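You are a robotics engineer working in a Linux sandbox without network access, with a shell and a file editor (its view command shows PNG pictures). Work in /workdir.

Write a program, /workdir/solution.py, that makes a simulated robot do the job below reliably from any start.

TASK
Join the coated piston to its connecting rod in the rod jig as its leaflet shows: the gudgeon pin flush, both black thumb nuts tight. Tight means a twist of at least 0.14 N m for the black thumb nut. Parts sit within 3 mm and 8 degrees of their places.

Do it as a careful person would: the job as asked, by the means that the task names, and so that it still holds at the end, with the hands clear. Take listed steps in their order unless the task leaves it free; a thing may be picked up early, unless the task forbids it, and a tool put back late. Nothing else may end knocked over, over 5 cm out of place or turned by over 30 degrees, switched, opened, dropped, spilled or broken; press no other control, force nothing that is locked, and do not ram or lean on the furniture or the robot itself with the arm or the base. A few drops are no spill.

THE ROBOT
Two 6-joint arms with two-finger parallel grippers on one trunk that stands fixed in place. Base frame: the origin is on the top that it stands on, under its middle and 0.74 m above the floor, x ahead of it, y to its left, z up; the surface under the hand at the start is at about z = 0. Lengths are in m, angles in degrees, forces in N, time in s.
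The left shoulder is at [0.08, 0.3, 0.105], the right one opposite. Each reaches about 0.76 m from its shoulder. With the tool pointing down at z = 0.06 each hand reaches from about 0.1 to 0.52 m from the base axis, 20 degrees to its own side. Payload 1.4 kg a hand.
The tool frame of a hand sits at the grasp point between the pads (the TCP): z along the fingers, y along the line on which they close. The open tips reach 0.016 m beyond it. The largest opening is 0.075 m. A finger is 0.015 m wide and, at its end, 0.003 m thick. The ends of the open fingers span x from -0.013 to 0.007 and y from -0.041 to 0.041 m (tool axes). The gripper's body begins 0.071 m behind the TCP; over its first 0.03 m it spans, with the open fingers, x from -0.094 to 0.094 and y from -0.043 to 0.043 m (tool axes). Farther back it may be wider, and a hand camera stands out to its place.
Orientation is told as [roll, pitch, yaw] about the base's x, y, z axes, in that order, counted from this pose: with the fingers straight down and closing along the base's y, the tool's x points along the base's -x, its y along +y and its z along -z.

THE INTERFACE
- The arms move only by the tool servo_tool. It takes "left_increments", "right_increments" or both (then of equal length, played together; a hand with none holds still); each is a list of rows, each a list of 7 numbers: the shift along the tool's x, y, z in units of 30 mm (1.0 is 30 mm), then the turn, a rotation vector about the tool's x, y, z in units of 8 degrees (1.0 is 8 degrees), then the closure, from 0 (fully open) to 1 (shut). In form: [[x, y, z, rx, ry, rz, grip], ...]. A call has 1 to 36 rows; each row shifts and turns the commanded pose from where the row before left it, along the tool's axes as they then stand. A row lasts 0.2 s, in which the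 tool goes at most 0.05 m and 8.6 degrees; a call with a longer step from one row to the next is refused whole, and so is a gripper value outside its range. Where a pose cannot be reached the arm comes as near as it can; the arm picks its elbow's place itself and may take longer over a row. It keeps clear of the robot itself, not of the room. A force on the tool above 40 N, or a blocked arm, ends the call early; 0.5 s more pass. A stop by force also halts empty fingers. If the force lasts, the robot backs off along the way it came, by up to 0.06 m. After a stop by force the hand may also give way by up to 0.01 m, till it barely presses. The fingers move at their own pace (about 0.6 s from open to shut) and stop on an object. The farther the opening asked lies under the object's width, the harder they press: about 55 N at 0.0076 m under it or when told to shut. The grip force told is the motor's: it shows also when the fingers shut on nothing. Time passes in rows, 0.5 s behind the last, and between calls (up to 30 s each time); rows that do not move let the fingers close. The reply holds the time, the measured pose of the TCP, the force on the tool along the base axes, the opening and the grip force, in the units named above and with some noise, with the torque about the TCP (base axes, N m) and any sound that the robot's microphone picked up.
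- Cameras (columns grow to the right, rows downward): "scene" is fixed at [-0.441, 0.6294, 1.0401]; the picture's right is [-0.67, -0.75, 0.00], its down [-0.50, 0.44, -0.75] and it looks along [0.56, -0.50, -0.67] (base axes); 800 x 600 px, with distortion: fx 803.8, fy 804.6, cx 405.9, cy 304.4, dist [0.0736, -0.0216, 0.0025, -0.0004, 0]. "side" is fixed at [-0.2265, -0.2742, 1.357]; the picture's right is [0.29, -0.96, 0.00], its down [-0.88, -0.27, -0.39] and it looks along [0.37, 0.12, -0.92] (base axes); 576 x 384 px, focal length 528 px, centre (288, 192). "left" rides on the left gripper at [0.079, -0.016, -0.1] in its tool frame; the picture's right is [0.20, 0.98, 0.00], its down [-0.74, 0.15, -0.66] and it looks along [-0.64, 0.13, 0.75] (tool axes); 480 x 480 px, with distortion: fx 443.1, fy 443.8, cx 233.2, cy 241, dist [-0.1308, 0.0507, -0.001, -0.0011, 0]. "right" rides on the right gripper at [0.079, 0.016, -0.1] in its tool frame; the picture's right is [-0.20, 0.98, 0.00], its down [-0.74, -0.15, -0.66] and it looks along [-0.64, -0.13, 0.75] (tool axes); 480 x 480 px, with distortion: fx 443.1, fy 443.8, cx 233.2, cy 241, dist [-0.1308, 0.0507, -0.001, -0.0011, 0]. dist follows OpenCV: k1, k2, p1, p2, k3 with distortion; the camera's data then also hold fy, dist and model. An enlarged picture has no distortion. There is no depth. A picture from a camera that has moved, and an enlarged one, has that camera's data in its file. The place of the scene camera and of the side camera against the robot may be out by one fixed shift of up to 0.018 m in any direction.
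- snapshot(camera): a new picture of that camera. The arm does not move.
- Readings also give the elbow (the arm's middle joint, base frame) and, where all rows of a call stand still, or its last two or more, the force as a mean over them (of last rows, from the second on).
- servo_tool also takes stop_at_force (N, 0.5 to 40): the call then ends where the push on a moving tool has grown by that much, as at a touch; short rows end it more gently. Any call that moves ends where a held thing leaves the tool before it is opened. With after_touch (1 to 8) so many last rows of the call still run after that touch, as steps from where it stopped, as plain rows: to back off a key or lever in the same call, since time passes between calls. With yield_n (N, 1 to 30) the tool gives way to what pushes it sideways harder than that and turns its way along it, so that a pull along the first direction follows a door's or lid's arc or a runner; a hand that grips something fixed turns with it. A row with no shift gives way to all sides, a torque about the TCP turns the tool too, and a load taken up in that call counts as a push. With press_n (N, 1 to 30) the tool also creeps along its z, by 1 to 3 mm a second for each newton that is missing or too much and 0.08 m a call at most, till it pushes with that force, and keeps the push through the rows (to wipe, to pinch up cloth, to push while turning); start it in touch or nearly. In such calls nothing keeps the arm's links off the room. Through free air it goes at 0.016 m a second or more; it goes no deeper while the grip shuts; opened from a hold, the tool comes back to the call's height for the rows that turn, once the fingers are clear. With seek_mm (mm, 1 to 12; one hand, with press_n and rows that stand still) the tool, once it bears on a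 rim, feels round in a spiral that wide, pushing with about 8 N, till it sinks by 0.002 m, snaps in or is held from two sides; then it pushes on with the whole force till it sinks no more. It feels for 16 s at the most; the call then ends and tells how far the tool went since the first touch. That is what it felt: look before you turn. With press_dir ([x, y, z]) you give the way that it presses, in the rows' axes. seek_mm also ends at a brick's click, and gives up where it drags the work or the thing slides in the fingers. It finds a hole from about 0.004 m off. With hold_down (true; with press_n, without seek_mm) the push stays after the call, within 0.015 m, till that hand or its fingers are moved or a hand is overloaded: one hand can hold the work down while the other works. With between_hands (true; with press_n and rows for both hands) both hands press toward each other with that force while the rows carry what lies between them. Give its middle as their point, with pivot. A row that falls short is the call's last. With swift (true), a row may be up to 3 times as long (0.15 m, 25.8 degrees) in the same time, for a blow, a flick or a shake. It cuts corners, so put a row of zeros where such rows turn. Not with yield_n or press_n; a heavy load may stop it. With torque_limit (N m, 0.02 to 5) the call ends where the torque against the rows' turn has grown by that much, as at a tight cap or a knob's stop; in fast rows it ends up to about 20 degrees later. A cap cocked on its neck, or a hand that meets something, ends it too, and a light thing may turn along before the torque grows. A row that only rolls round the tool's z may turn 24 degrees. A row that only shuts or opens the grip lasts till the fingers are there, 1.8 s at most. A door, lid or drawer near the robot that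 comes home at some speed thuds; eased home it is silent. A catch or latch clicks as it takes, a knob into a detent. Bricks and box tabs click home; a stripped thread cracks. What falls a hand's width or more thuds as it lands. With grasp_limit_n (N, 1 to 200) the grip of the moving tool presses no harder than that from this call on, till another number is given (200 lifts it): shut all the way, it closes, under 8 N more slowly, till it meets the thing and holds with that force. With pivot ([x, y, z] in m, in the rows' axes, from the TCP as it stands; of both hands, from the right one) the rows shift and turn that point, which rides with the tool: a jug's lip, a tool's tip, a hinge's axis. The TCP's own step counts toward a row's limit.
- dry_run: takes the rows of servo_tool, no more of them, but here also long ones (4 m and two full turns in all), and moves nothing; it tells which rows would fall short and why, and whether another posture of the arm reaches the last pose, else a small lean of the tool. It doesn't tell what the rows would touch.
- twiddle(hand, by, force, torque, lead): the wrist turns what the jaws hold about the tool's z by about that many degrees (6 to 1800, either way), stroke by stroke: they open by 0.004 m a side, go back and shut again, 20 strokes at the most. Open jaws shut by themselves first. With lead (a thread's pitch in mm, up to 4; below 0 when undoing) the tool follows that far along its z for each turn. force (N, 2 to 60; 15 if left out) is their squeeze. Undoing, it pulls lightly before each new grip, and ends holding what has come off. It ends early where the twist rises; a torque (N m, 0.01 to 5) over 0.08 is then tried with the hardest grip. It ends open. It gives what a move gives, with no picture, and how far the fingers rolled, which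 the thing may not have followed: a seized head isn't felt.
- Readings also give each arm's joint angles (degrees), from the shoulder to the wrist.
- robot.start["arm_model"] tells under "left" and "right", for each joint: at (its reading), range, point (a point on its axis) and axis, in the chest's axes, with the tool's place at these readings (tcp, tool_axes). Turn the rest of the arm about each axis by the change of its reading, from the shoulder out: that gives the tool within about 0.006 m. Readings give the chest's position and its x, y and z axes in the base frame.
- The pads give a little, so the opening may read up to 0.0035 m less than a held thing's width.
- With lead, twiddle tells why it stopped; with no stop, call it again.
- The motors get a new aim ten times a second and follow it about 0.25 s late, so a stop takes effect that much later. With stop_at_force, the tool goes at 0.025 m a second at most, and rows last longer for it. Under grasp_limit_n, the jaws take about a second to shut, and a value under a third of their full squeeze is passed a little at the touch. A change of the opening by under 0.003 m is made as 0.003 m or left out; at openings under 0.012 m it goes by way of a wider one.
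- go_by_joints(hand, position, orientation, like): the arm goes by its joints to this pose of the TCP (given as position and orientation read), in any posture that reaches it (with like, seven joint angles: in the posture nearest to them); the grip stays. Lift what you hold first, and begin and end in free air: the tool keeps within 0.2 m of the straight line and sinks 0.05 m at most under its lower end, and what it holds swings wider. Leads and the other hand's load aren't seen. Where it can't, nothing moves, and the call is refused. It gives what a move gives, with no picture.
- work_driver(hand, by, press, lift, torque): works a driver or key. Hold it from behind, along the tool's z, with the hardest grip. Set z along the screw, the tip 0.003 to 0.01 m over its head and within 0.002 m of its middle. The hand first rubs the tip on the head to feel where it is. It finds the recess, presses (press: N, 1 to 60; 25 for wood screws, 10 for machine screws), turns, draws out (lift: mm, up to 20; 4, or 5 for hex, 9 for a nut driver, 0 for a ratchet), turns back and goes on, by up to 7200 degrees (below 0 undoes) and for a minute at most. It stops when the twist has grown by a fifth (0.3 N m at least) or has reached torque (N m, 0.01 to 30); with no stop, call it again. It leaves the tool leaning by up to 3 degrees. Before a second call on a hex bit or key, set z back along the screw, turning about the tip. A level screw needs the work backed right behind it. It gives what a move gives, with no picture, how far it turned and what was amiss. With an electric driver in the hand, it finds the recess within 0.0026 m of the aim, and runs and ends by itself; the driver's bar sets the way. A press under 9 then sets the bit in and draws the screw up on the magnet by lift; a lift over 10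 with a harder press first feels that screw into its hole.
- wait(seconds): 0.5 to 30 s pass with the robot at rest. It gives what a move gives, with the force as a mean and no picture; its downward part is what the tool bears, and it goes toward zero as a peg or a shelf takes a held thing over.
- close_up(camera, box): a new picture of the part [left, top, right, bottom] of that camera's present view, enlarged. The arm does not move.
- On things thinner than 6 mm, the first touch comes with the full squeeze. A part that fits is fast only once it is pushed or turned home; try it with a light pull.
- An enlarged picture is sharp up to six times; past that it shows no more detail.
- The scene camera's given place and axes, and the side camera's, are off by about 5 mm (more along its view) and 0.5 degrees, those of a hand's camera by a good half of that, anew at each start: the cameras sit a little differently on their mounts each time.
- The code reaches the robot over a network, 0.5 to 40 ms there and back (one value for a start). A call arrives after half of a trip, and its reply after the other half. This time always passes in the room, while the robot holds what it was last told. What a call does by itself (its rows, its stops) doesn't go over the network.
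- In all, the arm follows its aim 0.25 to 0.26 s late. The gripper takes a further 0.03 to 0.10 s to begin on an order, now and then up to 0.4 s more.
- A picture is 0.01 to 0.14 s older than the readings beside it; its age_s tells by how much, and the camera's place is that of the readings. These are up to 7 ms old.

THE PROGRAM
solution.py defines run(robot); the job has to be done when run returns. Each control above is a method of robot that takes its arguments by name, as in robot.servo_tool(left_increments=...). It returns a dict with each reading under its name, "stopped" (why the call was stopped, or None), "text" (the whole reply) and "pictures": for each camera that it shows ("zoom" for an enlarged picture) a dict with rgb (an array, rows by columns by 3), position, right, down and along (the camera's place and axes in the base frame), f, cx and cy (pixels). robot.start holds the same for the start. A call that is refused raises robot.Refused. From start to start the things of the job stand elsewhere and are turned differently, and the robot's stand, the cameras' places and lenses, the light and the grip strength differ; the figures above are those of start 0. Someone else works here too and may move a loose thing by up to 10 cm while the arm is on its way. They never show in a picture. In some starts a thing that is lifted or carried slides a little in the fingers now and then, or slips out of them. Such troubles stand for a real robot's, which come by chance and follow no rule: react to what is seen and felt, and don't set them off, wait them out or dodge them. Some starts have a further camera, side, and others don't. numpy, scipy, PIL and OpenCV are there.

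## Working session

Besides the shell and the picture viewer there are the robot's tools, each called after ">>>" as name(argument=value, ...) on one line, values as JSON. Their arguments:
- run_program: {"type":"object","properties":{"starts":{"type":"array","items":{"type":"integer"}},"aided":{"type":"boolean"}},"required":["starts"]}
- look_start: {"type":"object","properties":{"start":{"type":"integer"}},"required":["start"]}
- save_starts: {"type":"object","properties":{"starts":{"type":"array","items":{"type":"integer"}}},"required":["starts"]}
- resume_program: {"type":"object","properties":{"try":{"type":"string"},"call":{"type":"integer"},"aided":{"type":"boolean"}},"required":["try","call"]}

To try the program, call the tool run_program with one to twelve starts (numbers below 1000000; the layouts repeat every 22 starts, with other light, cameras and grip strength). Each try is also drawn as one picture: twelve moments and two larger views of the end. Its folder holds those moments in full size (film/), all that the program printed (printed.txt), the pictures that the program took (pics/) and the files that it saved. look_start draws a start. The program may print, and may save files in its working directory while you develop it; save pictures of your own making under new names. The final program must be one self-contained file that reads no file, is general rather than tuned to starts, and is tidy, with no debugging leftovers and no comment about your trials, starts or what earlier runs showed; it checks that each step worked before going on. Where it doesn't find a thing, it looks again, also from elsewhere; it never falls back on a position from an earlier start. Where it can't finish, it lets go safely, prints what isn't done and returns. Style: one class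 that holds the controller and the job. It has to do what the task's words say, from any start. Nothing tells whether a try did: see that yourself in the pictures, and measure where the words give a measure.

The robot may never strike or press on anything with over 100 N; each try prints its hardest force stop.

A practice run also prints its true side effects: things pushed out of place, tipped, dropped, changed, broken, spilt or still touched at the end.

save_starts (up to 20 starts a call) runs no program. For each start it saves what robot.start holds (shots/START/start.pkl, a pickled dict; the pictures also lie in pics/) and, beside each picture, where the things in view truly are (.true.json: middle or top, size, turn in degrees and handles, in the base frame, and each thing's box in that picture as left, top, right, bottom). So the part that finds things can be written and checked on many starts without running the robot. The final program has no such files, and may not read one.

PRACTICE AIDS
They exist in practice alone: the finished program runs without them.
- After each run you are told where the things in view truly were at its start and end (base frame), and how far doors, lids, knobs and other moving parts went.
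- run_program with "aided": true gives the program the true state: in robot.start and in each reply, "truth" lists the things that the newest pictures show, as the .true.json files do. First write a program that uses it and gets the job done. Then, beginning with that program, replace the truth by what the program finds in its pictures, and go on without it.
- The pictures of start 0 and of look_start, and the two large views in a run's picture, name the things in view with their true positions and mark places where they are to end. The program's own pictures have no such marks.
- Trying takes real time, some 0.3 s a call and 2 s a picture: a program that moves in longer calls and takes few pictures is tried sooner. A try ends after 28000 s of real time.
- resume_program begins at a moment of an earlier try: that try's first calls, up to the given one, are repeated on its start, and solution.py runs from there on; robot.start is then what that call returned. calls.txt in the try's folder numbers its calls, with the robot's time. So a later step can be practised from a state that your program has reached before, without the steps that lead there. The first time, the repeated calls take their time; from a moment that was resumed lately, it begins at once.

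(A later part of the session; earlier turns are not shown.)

```bash
cd /workdir && cat src/b_models.py src/b_things.py
```

```text
# z, back x, front x, inner y, outer y at the back, outer y at the front, in the tool's axes
FINGER = [(15.3, -6.4, 4.2, 0.0, 3.0, 3.0), (2.3, -20.1, 4.9, 0.5, 3.9, 4.9), (-12.9, -32.3, 5.6, 1.1, 5.5, 6.9),
          (-38.0, -52.5, 6.7, 2.0, 12.8, 16.0), (-56.8, -70.0, 7.6, 2.7, 23.8, 23.8),
          (-63.9, -88.0, 7.9, 2.9, 23.8, 23.8)]


def finger(side):
    sections = [[(back, side * inner, z), (front, side * inner, z), (front, side * front_y, z), (back, side * back_y, z)]
                for z, back, front, inner, back_y, front_y in FINGER]
    return mesh(sweep(np.array(sections), [(0, 0), (1, 0), (1, 1), (0, 1)]))


FINGERS = {side: finger(side) for side in (-1, 1)}
PALM = mesh(block(-94, 6, -42, 42, -84, -64), block(-94, -40, -25, 25, -102, -84))
CAMERA_BODY = {hand: mesh(block(68, 101, side * 16 - 15, side * 16 + 15, -122, -89), block(-15, 70, -12, 12, -130, -108))
               for hand, side in zip(HANDS, (-1, 1))}
LINKS = [mesh(tube(0, 42, 0, 70, sides=12), block(-25, 55, -45, 45, 70, 140)),
         mesh(block(-30, 30, -42, 42, -30, 295)),
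         mesh(prism([(-35, -30), (25, -35), (85, 35), (275, 35), (275, 88), (35, 88), (-35, 20)], -40, 40)),
         mesh(block(-30, 106, -33, 33, -33, 33), block(42, 106, -33, 33, 33, 85)),
         mesh(tube(0, 31, -30, 84, axis='x', sides=12))]


def hand_bodies(tool, opening):
    return [(FINGERS[side], tool @ frame((0, side * opening / 2, 0))) for side in (-1, 1)] + [(PALM, tool)]


def arm_bodies(hand, base, joints, opening):
    frames = link_frames(base, joints)
    return list(zip(LINKS, frames)) + [(CAMERA_BODY[hand], frames[-1])] + hand_bodies(frames[-1], opening)


MAST = mesh(tube(0, 52, 0, 65, sides=16), tube(0, 40, 65, 130, sides=12),
            hull([(x - 0.35 * z, y, z + 100) for x in (-25, 25) for y in (-25, 25) for z in (0, 600)]))
BASE_PLATE = mesh(block(-37, 37, -100, 100, 0, 5))
LINK_POINTS = {k: surface_points(LINKS[k], 30 * MM) for k in (1, 2, 3, 4)}
LINK_POINTS[1] = LINK_POINTS[1][LINK_POINTS[1][:, 2] > 0.06]


def cloud(shape, spacing):
    if spacing not in shape.clouds:
        shape.clouds[spacing] = surface_points(shape, spacing)
    return shape.clouds[spacing]


def body_points(bodies, spacing):
    """Surface points of (mesh, pose) bodies; large meshes get them farther apart."""
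    return np.concatenate([carry(pose, cloud(shape, spacing if shape.radius < 0.11 else max(spacing, 12 * MM)))
                           for shape, pose in bodies])


def distance_field(points, limit):
    """A function that tells how far any points are from the nearest of these, up to a limit."""
    tree, low = cKDTree(points, balanced_tree=False), points.min(0) - 2.5 * limit
    near = np.zeros((np.ptp(points, axis=0) / limit).astype(int) + 6, bool)
    near[tuple(((points - low) / limit).astype(int).T)] = True
    near = maximum_filter(near, 3)

    def distances(others):
        cells = np.moveaxis(((others - low) / limit).astype(int), -1, 0)
        close, found = near.ravel()[np.ravel_multi_index(cells, near.shape, mode='clip')], np.full(others.shape[:-1], limit)
        found[close] = np.minimum(tree.query(others[close], distance_upper_bound=limit)[0], limit)
        return found

    return distances


# ---------------------------------------------------------------- the things of the job

PLATE, CUP_FLOOR, BORE, ROD_LENGTH, CAP_BLOCK = 12.0, 2.1, 30.0, 75.0, 16.0
STUD, STUD_LENGTH = 28.45, 29.8


def jig_mesh():
    solids = [block(-75, 75, -59.5, 59.5, 0, PLATE), tube(29.8, 34.3, PLATE, PLATE + 3, sides=48)]
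    for a in (1, -1):
        solids.append(block(a * 38.2, a * 49.2, -13.4, 13.4, PLATE, PLATE + 94))
        for b in (1, -1):
            lip = [(8.6, 76.3), (13.4, 76.3), (13.4, 94.5), (10.85, 94.5), (8.6, 90.7)]
            solids += [prism([(b * y, PLATE + z) for y, z in lip], a * 33.4, a * 38.2, 'x'),
                       tube(2, 4.95, PLATE, PLATE + 1.8, at=(a * 63.3, b * 48.2, 0), sides=16)]
    return mesh(*solids)


def piston_mesh():
    profile = [(0, 0), (26, 0), (26, 19.1), (26, 19.4), (26, 42), (26, 42.3), (26, 46.9), (24.2, 46.9), (24.2, 44),
               (21.2, 42), (21.2, 8), (0, 8)]
    points, faces = lathe(profile, sides=48)
    flat = np.isin(np.arange(len(points)) % len(profile), (3, 4))
    points[flat, 1] = np.clip(points[flat, 1], -24 * MM, 24 * MM)
    solids = [(points, faces)]
    for a in (1, -1):
        solids += [block(-12.85, 12.85, a * 8.45, a * 20, 8, 41.4), tube(0, 8.5, a * 8.4, a * 24.05, axis='y', at=(0, 0, BORE))]
    return mesh(*solids)


def rod_mesh():
    solids = [tube(8.7, 11.8, -7.55, 7.55, axis='y'), prism([(-6, 10), (6, 10), (11.3, 54), (-11.3, 54)], -1, 1),
              tube(16.9, 23.4, -7.9, 7.9, axis='y', at=(0, 0, ROD_LENGTH), arc=(180, 360))]
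    for a in (1, -1):
        solids += [prism([(a * 6.95, 9), (a * 12.3, 54), (a * 9.4, 54), (a * 4.2, 10)], -5.7, 5.7),
                   block(a * 18, a * 37.5, -7.3, 7.3, ROD_LENGTH - 22.2, ROD_LENGTH - 0.05),
                   tube(0, 2.4, ROD_LENGTH - 1, ROD_LENGTH + STUD_LENGTH, at=(a * STUD, 0, 0), sides=16)]
    return mesh(*solids)


def cap_mesh():
    solids = [tube(17.1, 22.7, -7.95, 7.95, axis='y', arc=(0, 180))]
    for a in (1, -1):
        solids += [block(a * 20.8, a * 37.5, -7.8, 7.8, 0.05, CAP_BLOCK),
                   tube(0, 3.1, 1, CAP_BLOCK + 0.05, at=(a * STUD, 0, 0), sides=16)]
    return mesh(*solids)


def flanged(inner, outer, rim, inside, outside):
    return [(inner, -outside), (rim, -outside), (rim, -inside), (outer, -inside),
            (outer, inside), (rim, inside), (rim, outside), (inner, outside)]


JIG = jig_mesh()
POSTS = mesh(block(33, 50, -14, 14, 0, 107), block(-50, -33, -14, 14, 0, 107))
SHAPES = dict(
    cup=mesh(lathe([(0, 0), (29.6, 0), (29.6, 13.7), (27.1, 13.7), (27.1, CUP_FLOOR), (0, CUP_FLOOR)], sides=48)),
    piston=piston_mesh(),
    rod=rod_mesh(),
    pin=mesh(lathe([(4.6, -25), (6.85, -25), (8.05, -23.3), (8.05, 23.3), (6.85, 25), (4.6, 25)], axis='y')),
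    shell=mesh(lathe(flanged(14, 16.75, 19.85, 8.5, 10.6), axis='y', arc=(180, 360))),
    spool=mesh(lathe(flanged(0, 13.8, 16.35, 11.35, 15.5), axis='y')),
    cap=cap_mesh(),
    nut=mesh(lathe([(2.9, 0), (5.1, 0), (5.1, 8.8), (10.1, 8.8), (10.1, 18.8), (9.25, 19.9), (2.9, 19.9)])))

UPRIGHT, OVERTURNED, ON_FACE = np.eye(4), turned(EY, 180), turned(EX, 90)
FLAT, LEANING = np.array([0.01, 0.01, 0.01, 0.03, 0.03, 0.2]), np.array([0.01, 0.01, 0.01, 0.2, 0.2, 0.2])

# The turns that leave a part the same.
TWO_WAYS = np.array([UPRIGHT, turned(EZ, 180)])
ROUND_Z = np.array([turned(EZ, angle) for angle in range(0, 360, 15)])
ROUND_Y = np.array([way @ turned(EY, angle) for way in TWO_WAYS for angle in range(0, 360, 10)])

# For each kind of part: its colour, its symmetry, the turns that it usually and rarely lies in, how flat it lies,
# the squeeze that it is held with (N) and where it can be held: a point (mm), the fingers' line and the width.
KINDS = dict(
    cup=Record(colour='red', alike=ROUND_Z, rests=[UPRIGHT], rare=[OVERTURNED], slack=FLAT, squeeze=10,
               grips=[((0, 0, 12), EY, 59)]),
    piston=Record(colour='grey', alike=TWO_WAYS, rests=[UPRIGHT], rare=[], slack=FLAT, squeeze=30,
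                  grips=[((0, 0, 43), (x, 1, 0), 52) for x in (-0.6, 0, 0.6)]),
    rod=Record(colour='grey', alike=TWO_WAYS, rests=[ON_FACE], rare=[], slack=FLAT, squeeze=50,
               grips=[((0, 0, z), EX, 23) for z in (30, 36, 42)] + [((0, 0, 93), EX, 62)]),
    pin=Record(colour='white', alike=ROUND_Y, rests=[UPRIGHT], rare=[ON_FACE], slack=LEANING, squeeze=40,
               grips=[((0, 18, 0), EX, 16)]),
    shell=Record(colour='copper', alike=TWO_WAYS, rests=[UPRIGHT, OVERTURNED], rare=[ON_FACE], slack=LEANING, squeeze=14,
                 grips=[((x, 0, z), EY, 21) for x, z in ((0, -18), (9, -15), (15.5, -7))]),
    spool=Record(colour='white', alike=ROUND_Y, rests=[UPRIGHT], rare=[ON_FACE], slack=LEANING, squeeze=14,
                 grips=[((0, 0, 0), EY, 31)]),
    cap=Record(colour='grey', alike=TWO_WAYS, rests=[UPRIGHT], rare=[ON_FACE], slack=FLAT, squeeze=35,
               grips=[((x, 0, z), EY, 16) for x, z in ((0, 21), (28, 11))]),
    nut=Record(colour='black', alike=ROUND_Z, rests=[UPRIGHT], rare=[OVERTURNED, ON_FACE], slack=LEANING, squeeze=20,
               grips=[((0, 0, 15), EY, 20)]))
PARTS = ('cup', 'piston', 'rod', 'shell', 'shell', 'spool', 'cap', 'pin', 'nut', 'nut')


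def step(name, kind, mate, place, way=EZ, run=0, gates=(), drop=0):
    return Record(name=name, kind=kind, mate=mate, place=place, way=way, run=run * MM, gates=np.array(gates) * MM,
                  drop=drop * MM)


def above(height, aside=0):
    return frame((aside * MM, 0, height * MM))


# The leaflet's steps. A part's place is given in the axes of its mate. It comes in along a way (the run, mm), is lined
# up at the gates (mm short of its place), where it meets a close fit, and is let go the drop (mm) short of its place.
STEPS = [step('cup', 'cup', 'jig', above(PLATE), run=102, gates=[4.5]),
         step('piston', 'piston', 'cup', above(CUP_FLOOR), run=100, gates=[13.5]),
         step('rod', 'rod', 'piston', above(BORE), run=60, gates=[25, 11.5]),
         step('gudgeon pin', 'pin', 'piston', above(BORE), way=EY, run=65, gates=[51], drop=20),
         step('lower shell', 'shell', 'rod', above(ROD_LENGTH), run=56, gates=[12]),
         step('journal', 'spool', 'lower shell', UPRIGHT, run=52, gates=[10]),
         step('upper shell', 'shell', 'journal', OVERTURNED, run=38, gates=[10], drop=5),
         step('cap', 'cap', 'rod', above(ROD_LENGTH), run=42, gates=[31.5, 12], drop=6),
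         step('near nut', 'nut', 'rod', above(ROD_LENGTH + CAP_BLOCK, -STUD), run=22, gates=[15.5]),
         step('far nut', 'nut', 'rod', above(ROD_LENGTH + CAP_BLOCK, STUD), run=22, gates=[15.5])]


def on_table(shape, turn, spot=(0, 0), height=0.0):
    """The pose of a shape that lies in some turn with its middle over a spot."""
    middle = carry(turn, shape.middle)
    return frame((spot[0] - middle[0], spot[1] - middle[1], height - carry(turn, shape.points)[:, 2].min())) @ turn


def pinch_width(shape, tool):
    """The opening at which the fingers meet a shape, with 2 mm to spare round them."""
    x, y, z = carry(inverse(tool), cloud(shape, 2 * MM)).T
    depth, back, front = (np.array(FINGER)[::-1, :3] * MM).T
    inside = np.min([x - np.interp(z, depth, back), np.interp(z, depth, front) - x, depth[-1] - z], axis=0)
    return 2 * np.abs(y[inside > -2 * MM]).max() if z.min() > -0.055 else np.inf


@cache
def grasps(kind):
    """The ways to hold a kind of part: the tool's poses in its axes, the widths and how good each hold is."""
    found, tried = [], set()
    for (point, line, width), side in product(KINDS[kind].grips, (1, -1)):
        y = side * unit(np.array(line, float))
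        level = frame(np.array(point) * MM, np.c_[np.cross(y, -EZ), y, -EZ])
        for tilt in range(0, 360, 5):
            centred = level @ turned(EY, tilt)
            alike = [tuple(each.ravel()) for each in (KINDS[kind].alike @ centred).round(4)]
            if alike[0] in tried:
                continue
            tried.update(alike)
            for bite, back in product((2, 3.5, 5, 7, 11), (0, 3)):
                tool = centred @ frame((back * MM, 0, (bite - FINGER[0][0]) * MM))
                pinch = pinch_width(SHAPES[kind], tool)
                if pinch < (width + 3) * MM:
                    found.append((tool, pinch, np.interp(bite, (2, 5, 11), (2, 6, 7)) + 0.05 * back * (bite - 4)))
    return Record(**dict(zip(('tools', 'widths', 'merits'), map(np.array, zip(*found)))))


# What else stands on the bench: the leaflet and the tray, and in the jig's axes the trolley, the wall and other work.
LEAFLET = mesh(prism([(0, 0), (148, 260), (150, 260), (2, 0)], -208, 208))
TRAY_HEIGHT = 7
TRAY = mesh(block(-35.5, 35.5, -101.5, 101.5, 0, TRAY_HEIGHT))
FURNITURE = mesh(block(-400, 380, -600, -348, -20, 130), block(370, 380, -600, 750, 0, 600),
                 block(-130, 175, 345, 600, 0, 50), prism([(175, 0), (370, 0), (323, 260)], 350, 750))
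LEAFLET_ZONE = mesh(prism([(175, 0), (370, 0), (323, 260)], -350, 350))
WORK_AREA = mesh(block(-280, 230, -345, 335, 0, 45))
```

```bash
cd /workdir && cat src/f_move.py
```

```text
# ---------------------------------------------------------------- the job

class Trouble(Exception):
    """A step did not work."""


class PistonJob:
    def __init__(self, robot):
        self.robot = robot
        self.rng = np.random.default_rng(0)
        self.doubt = np.zeros((0, 0))
        self.arms = {hand: Record(slot=self.allot(ARM_DOUBT), errors=np.zeros(21), base=ARM_BASE[hand], command=None,
                                  grip=0.0, load=None, hold=None, breaks=np.array([FRICTION, FRICTION]) * 1.1)
                     for hand in HANDS}
        self.fixed_cameras = {camera: Record(slot=self.allot([0.015] * 3 + [0.7 * DEG] * 3), fix=np.eye(4))
                              for camera in robot.start['pictures'] if camera not in HANDS}
        self.jig = Record(slot=self.allot([0] * 6), kind='jig', shape=JIG, pose=None)
        self.parts = [Record(slot=self.allot([0] * 6), kind=kind, shape=SHAPES[kind], pose=None) for kind in PARTS]
        self.placed = {'jig': self.jig}
        self.room, self.wood, self.lenses = {}, {}, {}
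        self.note(robot.start)
        for hand, arm in self.arms.items():
            arm.sighted = arm.read
            arm.given_mount = arm.mount = self.find_mount(hand)

    # ------------------------------------------------------------ readings and rows

    def note(self, reply):
        self.readings = reply
        for hand, arm in self.arms.items():
            arm.read = backward(ARM_BASE[hand], read_tool(reply, hand))
            arm.opening = reply[hand + '_grip_width']
            if arm.load:
                arm.load.pose = self.tool(hand) @ arm.hold
        return reply

    def joints(self, hand):
        return self.arms[hand].read + self.offsets(hand)

    def offsets(self, hand):
        return self.arms[hand].errors[OFFSETS] + self.arms[hand].errors[PLAY]

    def margin(self, hand, joints):
        return joint_margin(joints - self.offsets(hand))

    def tool(self, hand):
        return forward(self.arms[hand].base, self.joints(hand))

    def anchor(self, hand):
        """Makes sure that the commanded pose, from which rows count, is known."""
        arm = self.arms[hand]
        if arm.command is None:
            aim = np.clip(arm.read, JOINT_LOW, JOINT_HIGH)
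            tool = forward(ARM_BASE[hand], aim)
            orientation = Rotation.from_matrix(tool[:3, :3] @ DOWN).as_euler('xyz', degrees=True)
            self.note(self.robot.go_by_joints(hand=hand, position=tool[:3, 3].tolist(), orientation=orientation.tolist(),
                                              like=list(self.readings[hand + '_joint angles'])))
            arm.command = aim

    def rows(self, hand, start, aims):
        tools = forward(ARM_BASE[hand], np.array([start, *aims]))
        steps = inverse(tools[:-1]) @ tools[1:]
        return [[*(step[:3, 3] / 0.03).tolist(), *(rotation_vector(step) / DEG / 8).tolist(), self.arms[hand].grip]
                for step in steps]

    def play(self, hand, aims, **options):
        """Sends the arm through joint aims, given as readings; tells whether it ran them all."""
        arm = self.arms[hand]
        self.anchor(hand)
        path = [arm.command]
        for aim in np.clip(aims, JOINT_LOW, JOINT_HIGH):
            step = np.abs(self.rows(hand, path[-1], [aim])[0][:6])
            count = int(max(np.linalg.norm(step[:3]) / 1.5, np.linalg.norm(step[3:]))) + 1
            path += list(np.linspace(path[-1], aim, count + 1)[1:])
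        for first in range(1, len(path), 36):
            aims = path[first:first + 36]
            reply = self.note(self.robot.servo_tool(**{hand + '_increments': self.rows(hand, arm.command, aims)}, **options))
            arm.command = aims[-1]
            if reply['stopped'] or any('out of reach' in key for key in reply):
                print('The %s arm was stopped: %s' % (hand, reply['stopped'] or 'out of reach'))
                arm.command = None
                return False
        return True

    def glide(self, hand, path, **options):
        """Follows a row of joint angles, leading each joint by what its friction holds it back."""
        arm = self.arms[hand]
        path = np.array([self.joints(hand), *path]) - self.offsets(hand)
        moves = path[1:] - path[np.maximum(np.arange(len(path) - 1) - 1, 0)]
        aims = path[1:] + LAG * np.clip(moves / (0.1 * DEG), -1, 1)
        return self.play(hand, [*aims, aims[-1], aims[-1], path[-1]], **options)

    def settle(self, hand, goal, point, tolerance):
        """Brings the tool to a pose by short pulses, each of which breaks joints loose for one small step."""
        arm, six = self.arms[hand], np.arange(6)
        for _ in range(12):
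            gap = gap_at(point, self.tool(hand), goal) * FINE_WEIGHTS
            if np.linalg.norm(gap) < tolerance:
                return True
            effects = joint_effects(arm.base, self.joints(hand), point) * FINE_WEIGHTS[:, None]
            wanted = np.linalg.solve(effects.T @ effects + np.eye(6) * (tolerance / DEG) ** 2, effects.T @ gap)
            wanted *= min(1, 0.5 * DEG / np.abs(wanted).max())
            before, side, sign = arm.read, (wanted < 0).astype(int), np.sign(wanted)
            active = np.abs(wanted) * np.linalg.norm(effects, axis=0) > tolerance / 3
            pulse = arm.breaks[side, six] + np.abs(wanted) / PULSE_GAIN
            rest = before + wanted + (arm.breaks[0] - arm.breaks[1]) / 2
            if not self.play(hand, [np.where(active, before + sign * pulse, rest), rest]):
                return False
            missed = np.abs(wanted) - sign * (arm.read - before)
            learnt = arm.breaks[side, six] + 0.5 * active * missed / PULSE_GAIN
            arm.breaks[side, six] = np.clip(learnt, -FRICTION, 3.5 * FRICTION)
        return False

    def straight(self, hand, goal, length):
        """Tool poses on the straight line to a goal, about a length apart."""
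        start = self.tool(hand)
        twist = pose_twist(inverse(start) @ goal)
        count = int(np.linalg.norm(twist * FINE_WEIGHTS) / length) + 1
        return np.array([start @ twist_pose(twist * k / count) for k in range(1, count + 1)])

    def shift(self, hand, goal, length=4 * MM, **options):
        """Glides on a straight line to a pose of the tool, about a length a row."""
        path = backward(self.arms[hand].base, self.straight(hand, goal, length))
        return (self.margin(hand, path) > -3).all() and self.glide(hand, path, **options)

    def creep(self, hand, goal, point, tolerance, length=2 * MM):
        """Goes on a straight line to a pose of the tool, settling at each step; tells whether it got there."""
        return all(self.settle(hand, pose, point, tolerance) for pose in self.straight(hand, goal, length))

    def set_grip(self, hand, opening, **options):
        arm = self.arms[hand]
        self.anchor(hand)
        arm.grip = float(np.clip(1 - opening / WIDEST, 0, 1))
        self.play(hand, [arm.command] * 3, **options)

    # ------------------------------------------------------------ keeping clear

    def bodies(self, hand):
        arm = self.arms[hand]
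        return arm_bodies(hand, arm.base, self.joints(hand), arm.opening)

    def trunk(self):
        shift = np.mean([arm.errors[SHIFT] for arm in self.arms.values()], axis=0)
        return [(MAST, frame(shift))] + [(BASE_PLATE, arm.base) for arm in self.arms.values()]

    def things(self, *without):
        """The jig and the parts, as far as they have been found, as bodies."""
        return [(thing.shape, thing.pose) for thing in [self.jig, *self.parts]
                if thing.pose is not None and not any(thing is other for other in without)]

    def obstacles(self, hand, limit=0.03, without=None, others=None):
        """The distance field of what a hand has to keep from; others stand for the other arm."""
        near = [*self.room.values(), *self.trunk(), *self.things(self.arms[hand].load, without)]
        far = self.bodies(OTHER[hand]) if others is None else others
        return distance_field(np.r_[body_points(near, 2 * MM), body_points(far, 10 * MM)], limit)

    def clearance(self, hand, joints, obstacles, opening, close=False):
        """For each set of joint angles, how far the arm keeps from obstacles, the table and itself.

        Close to the work, the fingers are taken more exactly and may come nearer to the table, and the load is left out."""
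        arm = self.arms[hand]
        frames = link_frames(arm.base, np.nan_to_num(joints))
        bodies = hand_bodies(np.eye(4), opening) + [(CAMERA_BODY[hand], np.eye(4))]
        bodies += [(arm.load.shape, arm.hold)] if arm.load and not close else []
        hand_points = body_points(bodies, (14 - 5 * close) * MM)
        if close:
            tips = body_points(bodies[:2], 3 * MM)
            hand_points = np.r_[hand_points, tips[tips[:, 2] > -5 * MM]]
        points = np.concatenate([carry(frames[-1], hand_points)] + [carry(frames[k], LINK_POINTS[k]) for k in LINK_POINTS], axis=1)
        room = [obstacles(points).min(1), points[..., 2].min(1) + close * 2.5 * MM,
                np.linalg.norm(frames[4][:, :2, 3] - arm.base[:2, 3], axis=1) - 0.07]
        for link, length, radius in ((0, 0.14, 0.06), (1, 0.29, 0.055)):
            local = carry(inverse(frames[link]) @ frames[-1], body_points(bodies, 0.03))
            local[..., 2] -= np.clip(local[..., 2], 0, length)
            room.append(np.linalg.norm(local, axis=2).min(1) - radius)
        return np.min(room, axis=0)

    def allowed(self, hand, path):
        """Asks the robot whether it would follow a row of joint angles from where it is."""
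        self.anchor(hand)
        picks = np.unique(np.linspace(0, len(path) - 1, 36).round().astype(int))
        rows = self.rows(hand, self.arms[hand].command, np.array(path)[picks] - self.offsets(hand))
        text = self.robot.dry_run(**{hand + '_increments': rows})['text']
        if 'every row is in reach' not in text: print('DRY', text)
        return 'every row is in reach' in text

    def route(self, hand, goal, margin):
        """A clear way through the air to some joint angles, as joint angles in short steps, or None."""
        start, opening, obstacles = self.joints(hand), self.arms[hand].opening, self.obstacles(hand)
        ends = np.array([start, goal])
        tight = 0.8 * self.clearance(hand, ends, obstacles, opening) - MM

        def clear(joints):
            away = np.abs((joints[:, None] - ends) * LEVERS).sum(2)
            needed = np.minimum((tight + 0.1 * away).min(1), margin)
            return (self.clearance(hand, joints, obstacles, opening) >= needed)

        nodes, refused = ends, []
        for spread in (0, 8, 15, 25, 40):
            shares = self.rng.choice([0, 0, 0.25, 0.5, 0.75, 1, 1], (4 * spread, 1))
            lifts = self.rng.uniform(0, 1, (4 * spread, 6)) * [0, -1.5, -1, 1, 0, 0]
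            new = start + shares * (goal - start) + spread * DEG * (lifts + self.rng.normal(0, 0.5, lifts.shape))
            new = new[self.margin(hand, new) > 2]
            nodes = np.r_[nodes, new[clear(new)]] if len(new) else nodes
            lengths = np.linalg.norm((nodes[:, None] - nodes) * LEVERS, axis=2) + 0.01
            for _ in range(60):
                for a, b in refused:
                    lengths[a, b] = lengths[b, a] = 0
                before = dijkstra(lengths, indices=1, return_predecessors=True)[1]
                if before[0] < 0:
                    break
                legs, a = {}, 0
                while a != 1:
                    legs[a, before[a]] = joint_steps(nodes[a], nodes[before[a]], 0.02)
                    a = before[a]
                blocked = [leg for leg, steps in legs.items() if not clear(steps).all()]
                if not blocked:
                    return np.concatenate([joint_steps(nodes[a], nodes[b], 0.06) for a, b in legs])
                refused += blocked
        return None

    def travel(self, hand, goal):
        if np.abs(goal - self.joints(hand)).max() < 1.5 * DEG:
            return True
        for margin in (0.025, 0.025, 0.015, 0.008):
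            path = self.route(hand, goal, margin)
            if path is not None and self.glide(hand, path):
                return True
        return False

    def viewpoints(self, hand, point, distances, elevations, count=1500, others=None):
        """Joint angles from which the hand's camera has a point in clear view, above the fingers."""
        arm = self.arms[hand]
        angles = np.c_[self.rng.uniform(-180, 180, count), 90 - self.rng.uniform(*elevations, count),
                       self.rng.uniform(-180, 180, count)]
        cameras = np.tile(np.eye(4), (count, 1, 1))
        cameras[:, :3, :3] = Rotation.from_euler('ZYZ', angles, degrees=True).as_matrix() @ DOWN
        cameras[:, :3, 3] = point - cameras[:, :3, 2] * self.rng.uniform(*distances, (count, 1))
        joints = backward(arm.base, cameras @ turned(EX, -11) @ inverse(arm.mount))
        joints = joints[self.margin(hand, joints) > 5]
        return joints[self.clearance(hand, joints, self.obstacles(hand, others=others), arm.opening) > 0.025]
```

```bash
cd /workdir && cat src/g_look.py
```

```text
    # ------------------------------------------------------------ looking

    def find_mount(self, hand):
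        """Where a hand's camera truly sits on the tool, from how it sees the fingers."""
        view, tool = make_view(self.robot.start['pictures'][hand]), read_tool(self.robot.start, hand)
        *fingers, palm = hand_bodies(tool, self.arms[hand].opening)
        spread = np.array([0.003, 0.003, 0.005, 0.002, 0.002, 0.002])
        fits = [fit([view], fingers, [palm], view.pose, spread, (22, 14, 8, 5, 3, 3),
                    view.pose @ frame((0, 0, depth)) @ inverse(view.pose), 4) for depth in (-0.004, 0, 0.004)]
        return inverse(max(fits, key=lambda each: each.score).move @ tool) @ view.pose

    def picture(self, camera, around=None, size=None):
        """A view from a camera, whole or enlarged to a size round a point."""
        self.loosen()
        if around is None:
            view = make_view(self.robot.snapshot(camera=camera)['pictures'][camera])
            self.wood.setdefault(camera, wood_hue(view))
            self.lenses[camera] = Record(camera=camera, given=view.pose, focal=view.focal, centre=view.centre, size=view.size)
        else:
            whole = self.lenses[camera]
            self.place_view(whole)
            half = np.clip(size * pixels_per_metre(whole, around) / 2, whole.size[0] / 12, whole.size[1] / 2 - 1)
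            middle = np.clip(project(whole, around), half, whole.size - 1 - half)
            box = np.r_[middle - half, middle + half].round().astype(int).tolist()
            view = make_view(self.robot.close_up(camera=camera, box=box)['pictures']['zoom'])
        view.camera, view.given = camera, view.pose
        self.place_view(view)
        return view

    def place_view(self, view):
        """Gives a new view its camera's true pose, as far as it is known, and what of the robot may hide things."""
        view.screens = self.trunk() + [(shape, pose) for hand in HANDS for shape, pose in self.bodies(hand)
                                       if shape is not CAMERA_BODY.get(view.camera)]
        if view.camera in HANDS:
            view.pose = self.tool(view.camera) @ self.arms[view.camera].mount
        else:
            view.pose = view.given @ self.fixed_cameras[view.camera].fix

    # ------------------------------------------------------------ one Kalman filter for the arms, cameras and parts

    def allot(self, spreads):
        """Makes room in the covariance for some further errors."""
        start = len(self.doubt)
        self.doubt = block_diag(self.doubt, np.diag(np.square(spreads)))
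        return slice(start, len(self.doubt))

    def tool_effects(self, hand, point):
        """How a point of a hand moves and turns for each of the errors."""
        arm, effects = self.arms[hand], np.zeros((6, len(self.doubt)))
        joints = joint_effects(arm.base, self.joints(hand), point)
        effects[:, arm.slot] = np.c_[joints, joints, np.eye(6, 3), np.zeros((6, 6))]
        return effects

    def camera_effects(self, view, point):
        if view.camera in HANDS:
            effects = self.tool_effects(view.camera, point)
            effects[:, self.arms[view.camera].slot][:, MOUNT] = twist_effects(self.tool(view.camera), point)
        else:
            effects = np.zeros((6, len(self.doubt)))
            effects[:, self.fixed_cameras[view.camera].slot] = twist_effects(view.pose, point)
        return effects

    def thing_effects(self, thing, point):
        effects = np.zeros((6, len(self.doubt)))
        for hand, arm in self.arms.items():
            if arm.load is thing:
                effects = self.tool_effects(hand, point)
        effects[:, thing.slot] = twist_effects(thing.pose, point)
        return effects

    def loosen(self):
        """Forgets what was learnt about the joints' play, as far as they have moved since."""
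        for arm in self.arms.values():
            moved = np.abs(arm.read - arm.sighted)
            if moved.max() > 0.1 * DEG:
                kept, fresh = np.ones(len(self.doubt)), np.zeros(len(self.doubt))
                kept[arm.slot][PLAY] = np.exp(-(moved + 0.3 * moved.max()) / (6 * DEG) - 0.02)
                fresh[arm.slot] = (1 - kept[arm.slot] ** 2) * ARM_DOUBT ** 2
                self.doubt = self.doubt * np.outer(kept, kept) + np.diag(fresh)
                arm.errors = arm.errors * kept[arm.slot]
                arm.sighted = arm.read
        self.note(self.readings)

    def unsettle(self, part, millimetres, degrees, axes=None, anew=False):
        """Allows for a part having moved by about so much, along and about some axes through its middle."""
        middle = carry(part.pose, part.shape.middle)
        spread = np.r_[np.ones(3) * millimetres * MM, np.ones(3) * degrees * DEG]
        moves = np.linalg.solve(twist_effects(part.pose, middle), twist_effects(frame(middle, axes), middle)) * spread
        if anew:
            self.doubt[part.slot] = self.doubt[:, part.slot] = 0
        self.doubt[part.slot, part.slot] += moves @ moves.T

    def correct(self, change):
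        for part in self.parts:
            if part.pose is not None:
                part.pose = part.pose @ twist_pose(change[part.slot])
        for camera in self.fixed_cameras.values():
            camera.fix = camera.fix @ twist_pose(change[camera.slot])
        for hand, arm in self.arms.items():
            arm.errors = arm.errors + change[arm.slot]
            arm.base = frame(arm.errors[SHIFT]) @ ARM_BASE[hand]
            arm.mount = twist_pose(arm.errors[MOUNT]) @ arm.given_mount
            if arm.load:
                arm.hold = arm.hold @ twist_pose(change[arm.load.slot])
        self.note(self.readings)

    def sight(self, view, thing):
        """Fits a thing to a view and learns from it; tells whether it was there, or None if it could not show."""
        middle, screens = carry(thing.pose, thing.shape.middle), self.things(thing)
        scale = pixels_per_metre(view, middle)
        if len(visible_edges(view, [(thing.shape, thing.pose)], screens, 4)[0]) < max(25, 0.25 * min(scale * thing.shape.radius, 200)):
            return None
        effects = self.thing_effects(thing, middle) - self.camera_effects(view, middle)
        floor = fit_floor(view.pose[:3, 3], middle, thing.shape.radius)
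        prior = effects @ self.doubt @ effects.T + floor
        result = locate(view, thing.shape, thing.pose, screens, prior, self.rng)
        if result.score < LEAST_SCORE:
            return False
        seen, unexplained = inverse(view.pose) @ result.move @ thing.pose, np.zeros(6)
        for _ in range(3):
            share = np.linalg.solve(prior, gap_at(middle, thing.pose, view.pose @ seen) - unexplained)
            unexplained += floor @ share
            self.correct(self.doubt @ effects.T @ share)
            self.place_view(view)
        gain = self.doubt @ effects.T @ np.linalg.inv(prior)
        self.doubt = self.doubt - gain @ (prior - result.covariance) @ gain.T
        return True

    def look(self, camera, things, point, size):
        """Enlarges what lies round a point and sights the jig and some things in it; tells how that went for each."""
        view = self.picture(camera, point, size)
        self.sight(view, self.jig)
        return [self.sight(view, thing) for thing in things]

    # ------------------------------------------------------------ finding the jig and what stands round it

    def jig_in(self, view):
        """The pose of the jig in a view from afar, or None."""
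        bench = silhouette(view, [(mesh(block(150, 480, -400, 150, 0, 100)), np.eye(4))]) & ~silhouette(view, view.screens)
        green = colour_maps(view, self.wood[view.camera])['green']
        poses = [frame(spot * [1, 1, 0]) @ turned(EZ, yaw)
                 for spot in blob_spots(view, green * bench, 0.05, 0.055, 4) for yaw in range(-30, 31, 10)]
        fits = search(view, JIG, poses, [], FLAT, 0.05)
        if not fits or fits[0].score < LEAST_SCORE or fits[0].count < 120:
            return None
        return frame(ray_at_height(view, project(view, fits[0].pose[:3, 3]), 0)) @ turned(EZ, rotation_vector(fits[0].pose)[2] / DEG)

    def find_jig(self):
        for swing in (0, 35, -35):
            for hand, side in zip(HANDS, (1, -1)):
                self.travel(hand, PARKED + [side * swing * DEG, 0, 0, 0, 0, 0])
            for camera in [*self.fixed_cameras, *HANDS]:
                view = self.picture(camera)
                self.jig.pose = self.jig_in(view)
                if self.jig.pose is not None:
                    self.room.update(furniture=(FURNITURE, self.jig.pose), leaflet=(LEAFLET_ZONE, self.jig.pose))
                    return view
        raise Trouble('the jig was not found')

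    def find_leaflet(self, view):
        """Narrows the zone that the arms keep out of down to the leaflet itself, if the view shows it."""
        poses = [self.jig.pose @ frame((0.2, y, 0)) @ turned(EZ, yaw) for y in (-0.1, 0, 0.1) for yaw in range(-8, 9, 2)]
        white = colour_maps(view, self.wood[view.camera])['white']
        covered = silhouette(view, view.screens, 4)
        fits = search(view, LEAFLET, poses, [], FLAT * [1, 1, 0.1, 0.2, 0.2, 1], 0.06, 6)
        matches = [colour_match(view, white, LEAFLET, each.pose, covered) for each in fits]
        scores = [each.score * np.sqrt(shown) * (inside - around) for each, (shown, inside, around) in zip(fits, matches)]
        best = fits[np.argmax(scores)]
        if max(scores) > 0.25 and abs(best.pose[2, 3]) < 0.015:
            self.room['leaflet'] = (LEAFLET, lowered(view, LEAFLET, best.pose))

    def find_tray(self, view):
        usual = self.jig.pose @ frame((-0.082, -0.205, 0))
        if 'tray' not in self.room and len(visible_edges(view, [(TRAY, usual)], [], 4)[0]) > 150:
            best = search(view, TRAY, [usual @ turned(EZ, yaw) for yaw in range(-6, 7, 3)], [], FLAT, 0.04)[0]
            if best.score > 0.5:
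                self.room['tray'] = (TRAY, lowered(view, TRAY, best.pose))

    def park(self, hand):
        return self.travel(hand, PARKED)

    def calibrating_views(self, hand, count=5):
        """Looks at the jig from postures as unlike each other as may be, view by view."""
        options = self.viewpoints(hand, carry(self.jig.pose, JIG.middle), (0.24, 0.4), (35, 90), 5000)
        tried, good = [], 0
        while good < count and len(tried) < 3 * count and len(options):
            if good:
                choice = np.argmax(np.linalg.norm(options[:, None] - tried, axis=2).min(1))
            else:
                choice = np.argmin(np.linalg.norm(options - np.median(options, axis=0), axis=1))
            tried.append(options[choice])
            options = np.delete(options, choice, axis=0)
            if self.travel(hand, tried[-1]):
                view = self.picture(hand)
                if self.sight(view, self.jig):
                    good += 1
                    if good > 1:
                        yield view
        if good < 3:
            raise Trouble('the %s hand could not see the jig' % hand)

    def cells_shown(self, view, cells, screens):
        """Tells for each spot of the table whether a view shows it, and all round it, sharply enough."""
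        points = (cells[:, None] + [[0.03, 0, 0.01], [-0.03, 0, 0.01], [0, 0.03, 0.01], [0, -0.03, 0.01]]).reshape(-1, 3)
        seen = carry(inverse(view.pose), points)
        spots = pixels(view, seen)
        shown = ((spots > 0) & (spots < view.size)).all(1) & (np.linalg.norm(seen, axis=1) < 0.5)
        shown &= unit(view.pose[:3, 3] - points)[:, 2] > 0.6
        shown[shown] = ~hidden(view, seen[shown], front_triangles(view, screens + [(POSTS, self.jig.pose)]))
        return shown.reshape(-1, 4).all(1)

    def scanning_views(self, hand, cells):
        """Takes views from above, one by one, till the hand has seen what it can of some spots of the table."""
        arm = self.arms[hand]
        options = np.concatenate([self.viewpoints(hand, cell, (0.25, 0.42), (50, 90), 300)[:10]
                                  for cell in cells[::len(cells) // 25 + 1]] + [np.zeros((0, 6))])
        lens, shown = Record(**vars(self.lenses[hand])), np.zeros((len(options), len(cells)), bool)
        for k, tool in enumerate(forward(arm.base, options)):
            lens.pose = tool @ arm.mount
            shown[k] = self.cells_shown(lens, cells, hand_bodies(tool, arm.opening))
        while shown.any():
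            choice = np.argmax(shown.sum(1))
            shown[choice] = False
            if self.travel(hand, options[choice]):
                view = self.picture(hand)
                self.sight(view, self.jig)
                shown &= ~self.cells_shown(view, cells, view.screens)
                yield view

    def table_cells(self):
        cells = carry(self.jig.pose, [(x, y, 0) for x in np.arange(-0.23, 0.2, 0.035) for y in np.arange(-0.32, 0.32, 0.035)])
        for centre in (ARM_BASE['left'], ARM_BASE['right'], np.eye(4)):
            cells = cells[np.linalg.norm(cells - centre[:3, 3], axis=1) > 0.1]
        return cells[cells[:, 0] > 0.06]
```

```bash
cd /workdir && cat src/h_parts.py src/i_hands.py
```

```text
    # ------------------------------------------------------------ finding the parts

    def prepare(self, view):
        """Adds to a view its colours, and marks the pixels that show known things."""
        view.screens = view.screens + [(POSTS, self.jig.pose)] + self.things(self.jig)
        view.colours = colour_maps(view, self.wood[view.camera])
        view.known = silhouette(view, view.screens + [self.room['furniture']], 3)
        if self.room['leaflet'][0] is LEAFLET:
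            view.known |= silhouette(view, [self.room['leaflet']], 3)
        plate = silhouette(view, [(JIG, self.jig.pose)], 2) & ~view.known
        if plate.any():
            lines, scale = np.zeros(plate.shape, np.uint8), pixels_per_metre(view, self.jig.pose[:3, 3])
            for spot in project(view, visible_edges(view, [(JIG, self.jig.pose)], [], 2)[0]):
                cv2.circle(lines, spot.round().astype(int), int(2 * MM * scale) + 1, 1, -1)
            differs = standing_out(view, scale) * (lines == 0)
            for colour in ('grey', 'black', 'white'):
                view.colours[colour][plate] *= differs[plate]
        for likeness in view.colours.values():
            likeness *= ~view.known

    def floors(self, shape, pose):
        """The heights that a part can rest on where it is: the table's, and the plate's or the tray's if it is over them."""
        floors = [0.0]
        for (support, place), height in (((JIG, self.jig.pose), PLATE), (self.room.get('tray', (TRAY, None)), TRAY_HEIGHT)):
            if place is not None:
                over = np.abs(carry(inverse(place) @ pose, shape.points)[:, :2]) < support.points[:, :2].max(0) + 3 * MM
                floors += [height * MM] * int(over.all(1).any())
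        return floors

    def found(self, part, view, pose):
        """Takes a fitted pose for a loose part, slid along the line of sight onto what it rests on."""
        floors, lowest = self.floors(part.shape, pose), carry(pose, part.shape.points)[:, 2].min()
        part.pose = lowered(view, part.shape, pose, min(floors, key=lambda floor: abs(floor - lowest)))
        self.unsettle(part, [4, 4, 0.7 if len(floors) == 1 else 3], [4, 4, 5], anew=True)

    def missing(self):
        return [part for part in self.parts if part.pose is None]

    def candidates(self, view, kind, rests):
        """Fits of a kind of part at those spots of the work area where a view shows its colour."""
        shape, fits = SHAPES[kind], []
        likeness = view.colours[KINDS[kind].colour] * silhouette(view, [(WORK_AREA, self.jig.pose)])
        for spot in blob_spots(view, likeness, shape.radius, shape.radius / 2, 5):
            fits.append(part_fit(view, kind, lying_poses(kind, rests, spot), 0.7 * shape.radius, 2))
        return sorted((each for each in fits if each.shown > 0.6 and each.score > 0.3 and each.merit > 0.22),
                      key=lambda each: -each.merit)

    def identify(self, camera, part, rests, pose):
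        """Enlarges a supposed part; tells whether it is that one."""
        middle = carry(pose, part.shape.middle)
        view = self.picture(camera, middle, 2 * part.shape.radius + 0.03)
        self.prepare(view)
        best = part_fit(view, part.kind, [pose] + lying_poses(part.kind, rests, middle), 0.012, 4)
        if best.score < LEAST_SCORE or best.shown < 0.7 or best.colour < 0.3:
            return False
        for kind in {other.kind for other in self.missing() if other.shape.radius > part.shape.radius}:
            rival = part_fit(view, kind, lying_poses(kind, KINDS[kind].rests, middle), 0.025, 3)
            if rival.score > LEAST_SCORE and rival.colour > 0.3 and rival.merit > 0.8 * best.merit:
                if np.linalg.norm(carry(rival.pose, SHAPES[kind].middle) - middle) < 0.6 * SHAPES[kind].radius:
                    return False
        self.found(part, view, best.pose)
        return True

    def examine(self, view, thorough=False):
        """Finds those missing parts that a new view shows."""
        self.find_tray(view)
        self.prepare(view)
        for part in self.missing():
            rests = KINDS[part.kind].rests + KINDS[part.kind].rare * thorough
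            if any(self.identify(view.camera, part, rests, each.pose) for each in self.candidates(view, part.kind, rests)[:2]):
                self.place_view(view)
                self.prepare(view)

    def scan(self, hand, cells, thorough):
        """Looks for the missing parts at some spots of the table; gives the spots that were not seen."""
        if self.missing() and len(cells):
            for view in self.scanning_views(hand, cells):
                cells = cells[~self.cells_shown(view, cells, view.screens)]
                self.examine(view, thorough)
                if not self.missing():
                    break
        return cells

    def survey(self):
        """Finds the jig, learns both arms' errors from it and finds the parts."""
        self.find_leaflet(self.find_jig())
        self.room['unseen'] = (WORK_AREA, self.jig.pose)
        cells = self.table_cells()
        for hand in HANDS:
            for view in self.calibrating_views(hand):
                cells = cells[~self.cells_shown(view, cells, view.screens)]
                self.examine(view)
            near = cells[:, 1] > (0.05 if hand == 'left' else -1)
            cells = np.r_[cells[~near], self.scan(hand, cells[near], False)]
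            self.park(hand)
        self.recover()
        del self.room['unseen']

    def recover(self):
        """Looks all over the table for the missing parts, in any turn that they can lie in."""
        cells = self.table_cells()
        for hand in HANDS[::-1]:
            if self.missing():
                cells = self.scan(hand, cells, True)
                self.park(hand)

    # ------------------------------------------------------------ choosing a hold

    def ease(self, hand, tools):
        """How readily an arm takes some poses: far from its joints' ends and with the fingers pointing down."""
        margins = self.margin(hand, backward(self.arms[hand].base, tools))
        return np.where(margins > 3, 0.2 * np.minimum(margins, 15) - np.arccos(-tools[..., 2, 2].clip(-1, 1)), -np.inf)

    def rate(self, hand, tools, move, opening, obstacles):
        """How well a hand gets to each of some poses and away, either backing off or by a move."""
        ways = [tools, frame(move) @ tools, backed(tools, BACK_OFF), frame(move / 2) @ tools, backed(tools, 0.025),
                frame(move / 5) @ tools, backed(tools, 0.01)]
        ratings, room = self.ease(hand, np.array(ways)).min(0), np.full(len(tools), np.inf)
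        for way in ways:
            left = np.isfinite(ratings) & (room > 2 * MM)
            if left.any():
                joints = backward(self.arms[hand].base, way[left])
                room[left] = np.minimum(room[left], self.clearance(hand, joints, obstacles, opening, close=True))
        return np.where(room > 2 * MM, ratings + np.minimum(0.65 * room / MM, 4), -np.inf)

    def best_hold(self, hand, part, holds, stops, least=0):
        """Of some holds on a part, the best with which a hand gets to each stop and away again, or None.

        A stop is a pose of the part, the move that it leaves by, and the fingers' gap to it there. Each hold is
        first rated as if nothing were in the way, and checked only when that puts it among the best."""
        alike, obstacles = KINDS[part.kind].alike, self.obstacles(hand, 7 * MM, part, self.parked(OTHER[hand]))
        tools = np.array([stop.pose @ alike @ holds.tools[:, None] for stop in stops])
        ratings, checked = self.ease(hand, tools) + 4, np.zeros(tools.shape[:3], bool)
        while True:
            totals = holds.merits + ratings.max(2).sum(0)
            best = np.argmax(totals)
            if totals[best] <= least:
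                return None
            turns = ratings[:, best].argmax(1)
            pending = [k for k, turn in enumerate(turns) if not checked[k, best, turn]]
            if not pending:
                return Record(hand=hand, rating=totals[best], width=holds.widths[best], tools=alike[turns] @ holds.tools[best])
            k = pending[-1]
            hopes = holds.merits[:, None] + ratings[k] + np.delete(ratings, k, axis=0).max(2).sum(0)[:, None]
            hopes[checked[k]] = -np.inf
            batch = np.argsort(-hopes, axis=None)[:100]
            batch = np.unravel_index(batch[hopes.flat[batch] > least - 1e-9], hopes.shape)
            opening = holds.widths[batch[0]].max() + 2 * stops[k].gap
            ratings[k][batch], checked[k][batch] = self.rate(hand, tools[k][batch], stops[k].move, opening, obstacles), True

    def parked(self, hand):
        return arm_bodies(hand, self.arms[hand].base, PARKED, WIDEST)

    def seat(self, step, gap=0.0):
        """Where a step's part has to go, or a gap short of that."""
        mate = self.placed[step.mate]
        axes = mate.pose if mate.kind in ('piston', 'rod') else frame(mate.pose[:3, 3], self.jig.pose[:3, :3])
        return axes @ frame(step.way * gap) @ step.place

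    def pick_stop(self, part):
        return Record(pose=part.pose, move=EZ * LIFT, gap=PICK_GAP)

    def place_stop(self, step):
        pose = self.seat(step, step.drop)
        return Record(pose=pose, move=self.seat(step, step.run)[:3, 3] - pose[:3, 3], gap=RELEASE_GAP)

    def plan(self, part, step, hands=HANDS):
        """The best hand and hold to take a part from where it lies to its place, or None."""
        holds, best = grasps(part.kind), None
        if part.kind == 'nut':
            square = (holds.tools[:, 2, 2] < -0.999) & (np.abs(holds.tools[:, 0, 3]) < MM)
            holds = Record(**{name: values[square] for name, values in vars(holds).items()})
        for hand in hands:
            least = best.rating if best else 0
            best = self.best_hold(hand, part, holds, [self.pick_stop(part), self.place_stop(step)], least) or best
        return best

    # ------------------------------------------------------------ taking a part

    def go(self, hand, tool):
        joints = backward(self.arms[hand].base, tool)
        if self.margin(hand, joints) < 0 or not self.travel(hand, joints):
            raise Trouble('the %s hand found no way' % hand)

    def look_at(self, camera, part, others=()):
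        middle = carry(part.pose, part.shape.middle)
        return self.look(camera, [*others, part], middle, 2 * part.shape.radius + 0.05)[-1]

    def pick(self, part, plan):
        """Takes a part as planned, watching it on the way in, and lifts it."""
        hand, grasp, arm = plan.hand, plan.tools[0], self.arms[plan.hand]
        self.park(OTHER[hand])
        self.set_grip(hand, plan.width + 2 * PICK_GAP)
        self.go(hand, backed(part.pose @ grasp, BACK_OFF))
        self.unsettle(part, [2, 2, 0], [0, 0, 3])
        for length in (BACK_OFF, 18 * MM, 0):
            goal = backed(part.pose @ grasp, length)
            if length < BACK_OFF:
                self.shift(hand, backed(goal, 2 * MM))
                self.settle(hand, goal, part.pose[:3, 3], 0.7 * MM)
            if not self.look_at(hand, part) and length:
                raise Trouble('the %s is not where it was' % part.kind)
        self.settle(hand, part.pose @ grasp, part.pose[:3, 3], 0.6 * MM)
        self.set_grip(hand, 0, grasp_limit_n=KINDS[part.kind].squeeze)
        hold = inverse(self.tool(hand)) @ part.pose
        pinched = carry(hold, grasp[:3, 3])
        upright = rotation(np.cross(hold[:3, :3] @ grasp[:3, 1], EY))
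        arm.load, arm.hold = part, frame(pinched * [1, 0, 1], upright) @ frame(-pinched) @ hold
        arm.width = plan.width
        self.note(self.readings)
        self.unsettle(part, [1.5, 0.7, 1.5], [1.5, 3, 1.5], self.tool(hand)[:3, :3], anew=True)
        self.check_grip(hand)
        self.shift(hand, frame(EZ * LIFT) @ self.tool(hand))
        self.check_grip(hand)
        self.look_at(hand, part)

    def check_grip(self, hand):
        arm = self.arms[hand]
        if not -4.5 * MM < arm.opening - arm.width < 3 * MM:
            raise Trouble('the %s is not in the hand' % arm.load.kind)

    def release(self, hand):
        """Lets go of the load and backs off."""
        arm, part = self.arms[hand], self.arms[hand].load
        self.set_grip(hand, arm.width + 2 * RELEASE_GAP)
        arm.load = None
        self.unsettle(part, [1, 1, 2], 2, anew=True)
        self.shift(hand, backed(self.tool(hand), BACK_OFF), 3 * MM)

    # ------------------------------------------------------------ bringing a part to its place

    def aim(self, hand, step, gap):
        """The tool's pose that has the held part a gap short of its place."""
        return self.seat(step, gap) @ inverse(self.arms[hand].hold)

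    def post_watcher(self, hand, step):
        """Brings the other hand's camera to where it best shows how the held part stands to its place."""
        arm, other, part = self.arms[hand], OTHER[hand], self.arms[hand].load
        final = self.aim(hand, step, step.drop)
        tools = np.array([self.aim(hand, step, step.gates[0]), self.aim(hand, step, step.run), final, backed(final, BACK_OFF)])
        worker = [arm_bodies(hand, arm.base, joints, arm.opening) for joints in backward(arm.base, tools)]
        held, mates = (part.shape, tools[0] @ arm.hold), [(each.shape, each.pose) for each in self.placed.values()]
        point = carry(held[1], part.shape.middle)

        def information(eye, screens):
            view = imagined_view(eye, point, 2 * part.shape.radius + 0.05)
            return np.linalg.inv(blur(view, [held], screens + mates, point) + blur(view, mates, screens + [held], point))

        own = information((tools[0] @ arm.mount)[:3, 3], hand_bodies(tools[0], arm.opening))
        options = self.viewpoints(other, point, (0.19, 0.3), (0, 55), 4000, sum(worker, [held]))[:60]
        eyes = (forward(self.arms[other].base, options) @ self.arms[other].mount)[:, :3, 3]
        costs = [np.diag(np.linalg.inv(own + information(eye, worker[0]))) @ FINE_WEIGHTS ** 2 for eye in eyes]
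        return any(self.travel(other, options[k]) for k in np.argsort(costs)[:4])

    def watch(self, hand, part, cameras):
        """Sights a part and those that are in place with some cameras; tells whether any of them found it."""
        others = [each for each in self.placed.values() if each is not self.jig and each is not part]
        return any([self.look_at(camera, part, others) for camera in cameras])

    def line_up(self, hand, step, gap, tolerance):
        """Brings the held part to a gap short of its place, till the cameras show that it is there."""
        arm, part = self.arms[hand], self.arms[hand].load
        for _ in range(6):
            self.unsettle(part, [0.3, 0.1, 0.3], [0.3, 0.5, 0.3], self.tool(hand)[:3, :3])
            self.watch(hand, part, [OTHER[hand], hand])
            point = carry(part.pose, part.shape.middle)
            error = gap_at(point, part.pose, self.seat(step, gap))
            if np.linalg.norm(error * FINE_WEIGHTS) < 1.5 * tolerance:
                return True
            if np.linalg.norm(error * FINE_WEIGHTS) > 4 * MM:
                self.shift(hand, self.aim(hand, step, gap), 2 * MM)
            self.settle(hand, self.aim(hand, step, gap), point, tolerance)
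        return False

    def bring(self, part, plan, step):
        """Carries the held part to its place and sets it in."""
        hand, arm = plan.hand, self.arms[plan.hand]
        arm.hold = arm.hold @ plan.tools[0] @ inverse(plan.tools[1])
        self.note(self.readings)
        self.unsettle(part, [1.5, 0.5, 1.5], [1, 3, 1], self.tool(hand)[:3, :3], anew=True)
        self.go(hand, self.aim(hand, step, step.run))
        self.post_watcher(hand, step)
        self.line_up(hand, step, step.run, 1.2 * MM)
        for gate in step.gates:
            self.shift(hand, self.aim(hand, step, gate + 2.5 * MM), 3 * MM)
            self.line_up(hand, step, gate, 0.25 * MM)
            self.creep(hand, self.aim(hand, step, max(gate - 4 * MM, step.drop)), carry(part.pose, part.shape.middle), 0.3 * MM, 1.5 * MM)
            self.watch(hand, part, [OTHER[hand], hand])
        self.shift(hand, self.aim(hand, step, step.drop), 2 * MM)
        self.watch(hand, part, [OTHER[hand], hand])
        self.release(hand)
        self.watch(hand, part, [OTHER[hand], hand])
        self.placed[step.name] = part

    def do(self, step):
        loose = [part for part in self.parts if part.kind == step.kind and not any(part is each for each in self.placed.values())]
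        plans = [(self.plan(part, step), part) for part in loose if part.pose is not None]
        plan, part = max((each for each in plans if each[0]), key=lambda each: each[0].rating)
        self.pick(part, plan)
        self.bring(part, plan, step)
```

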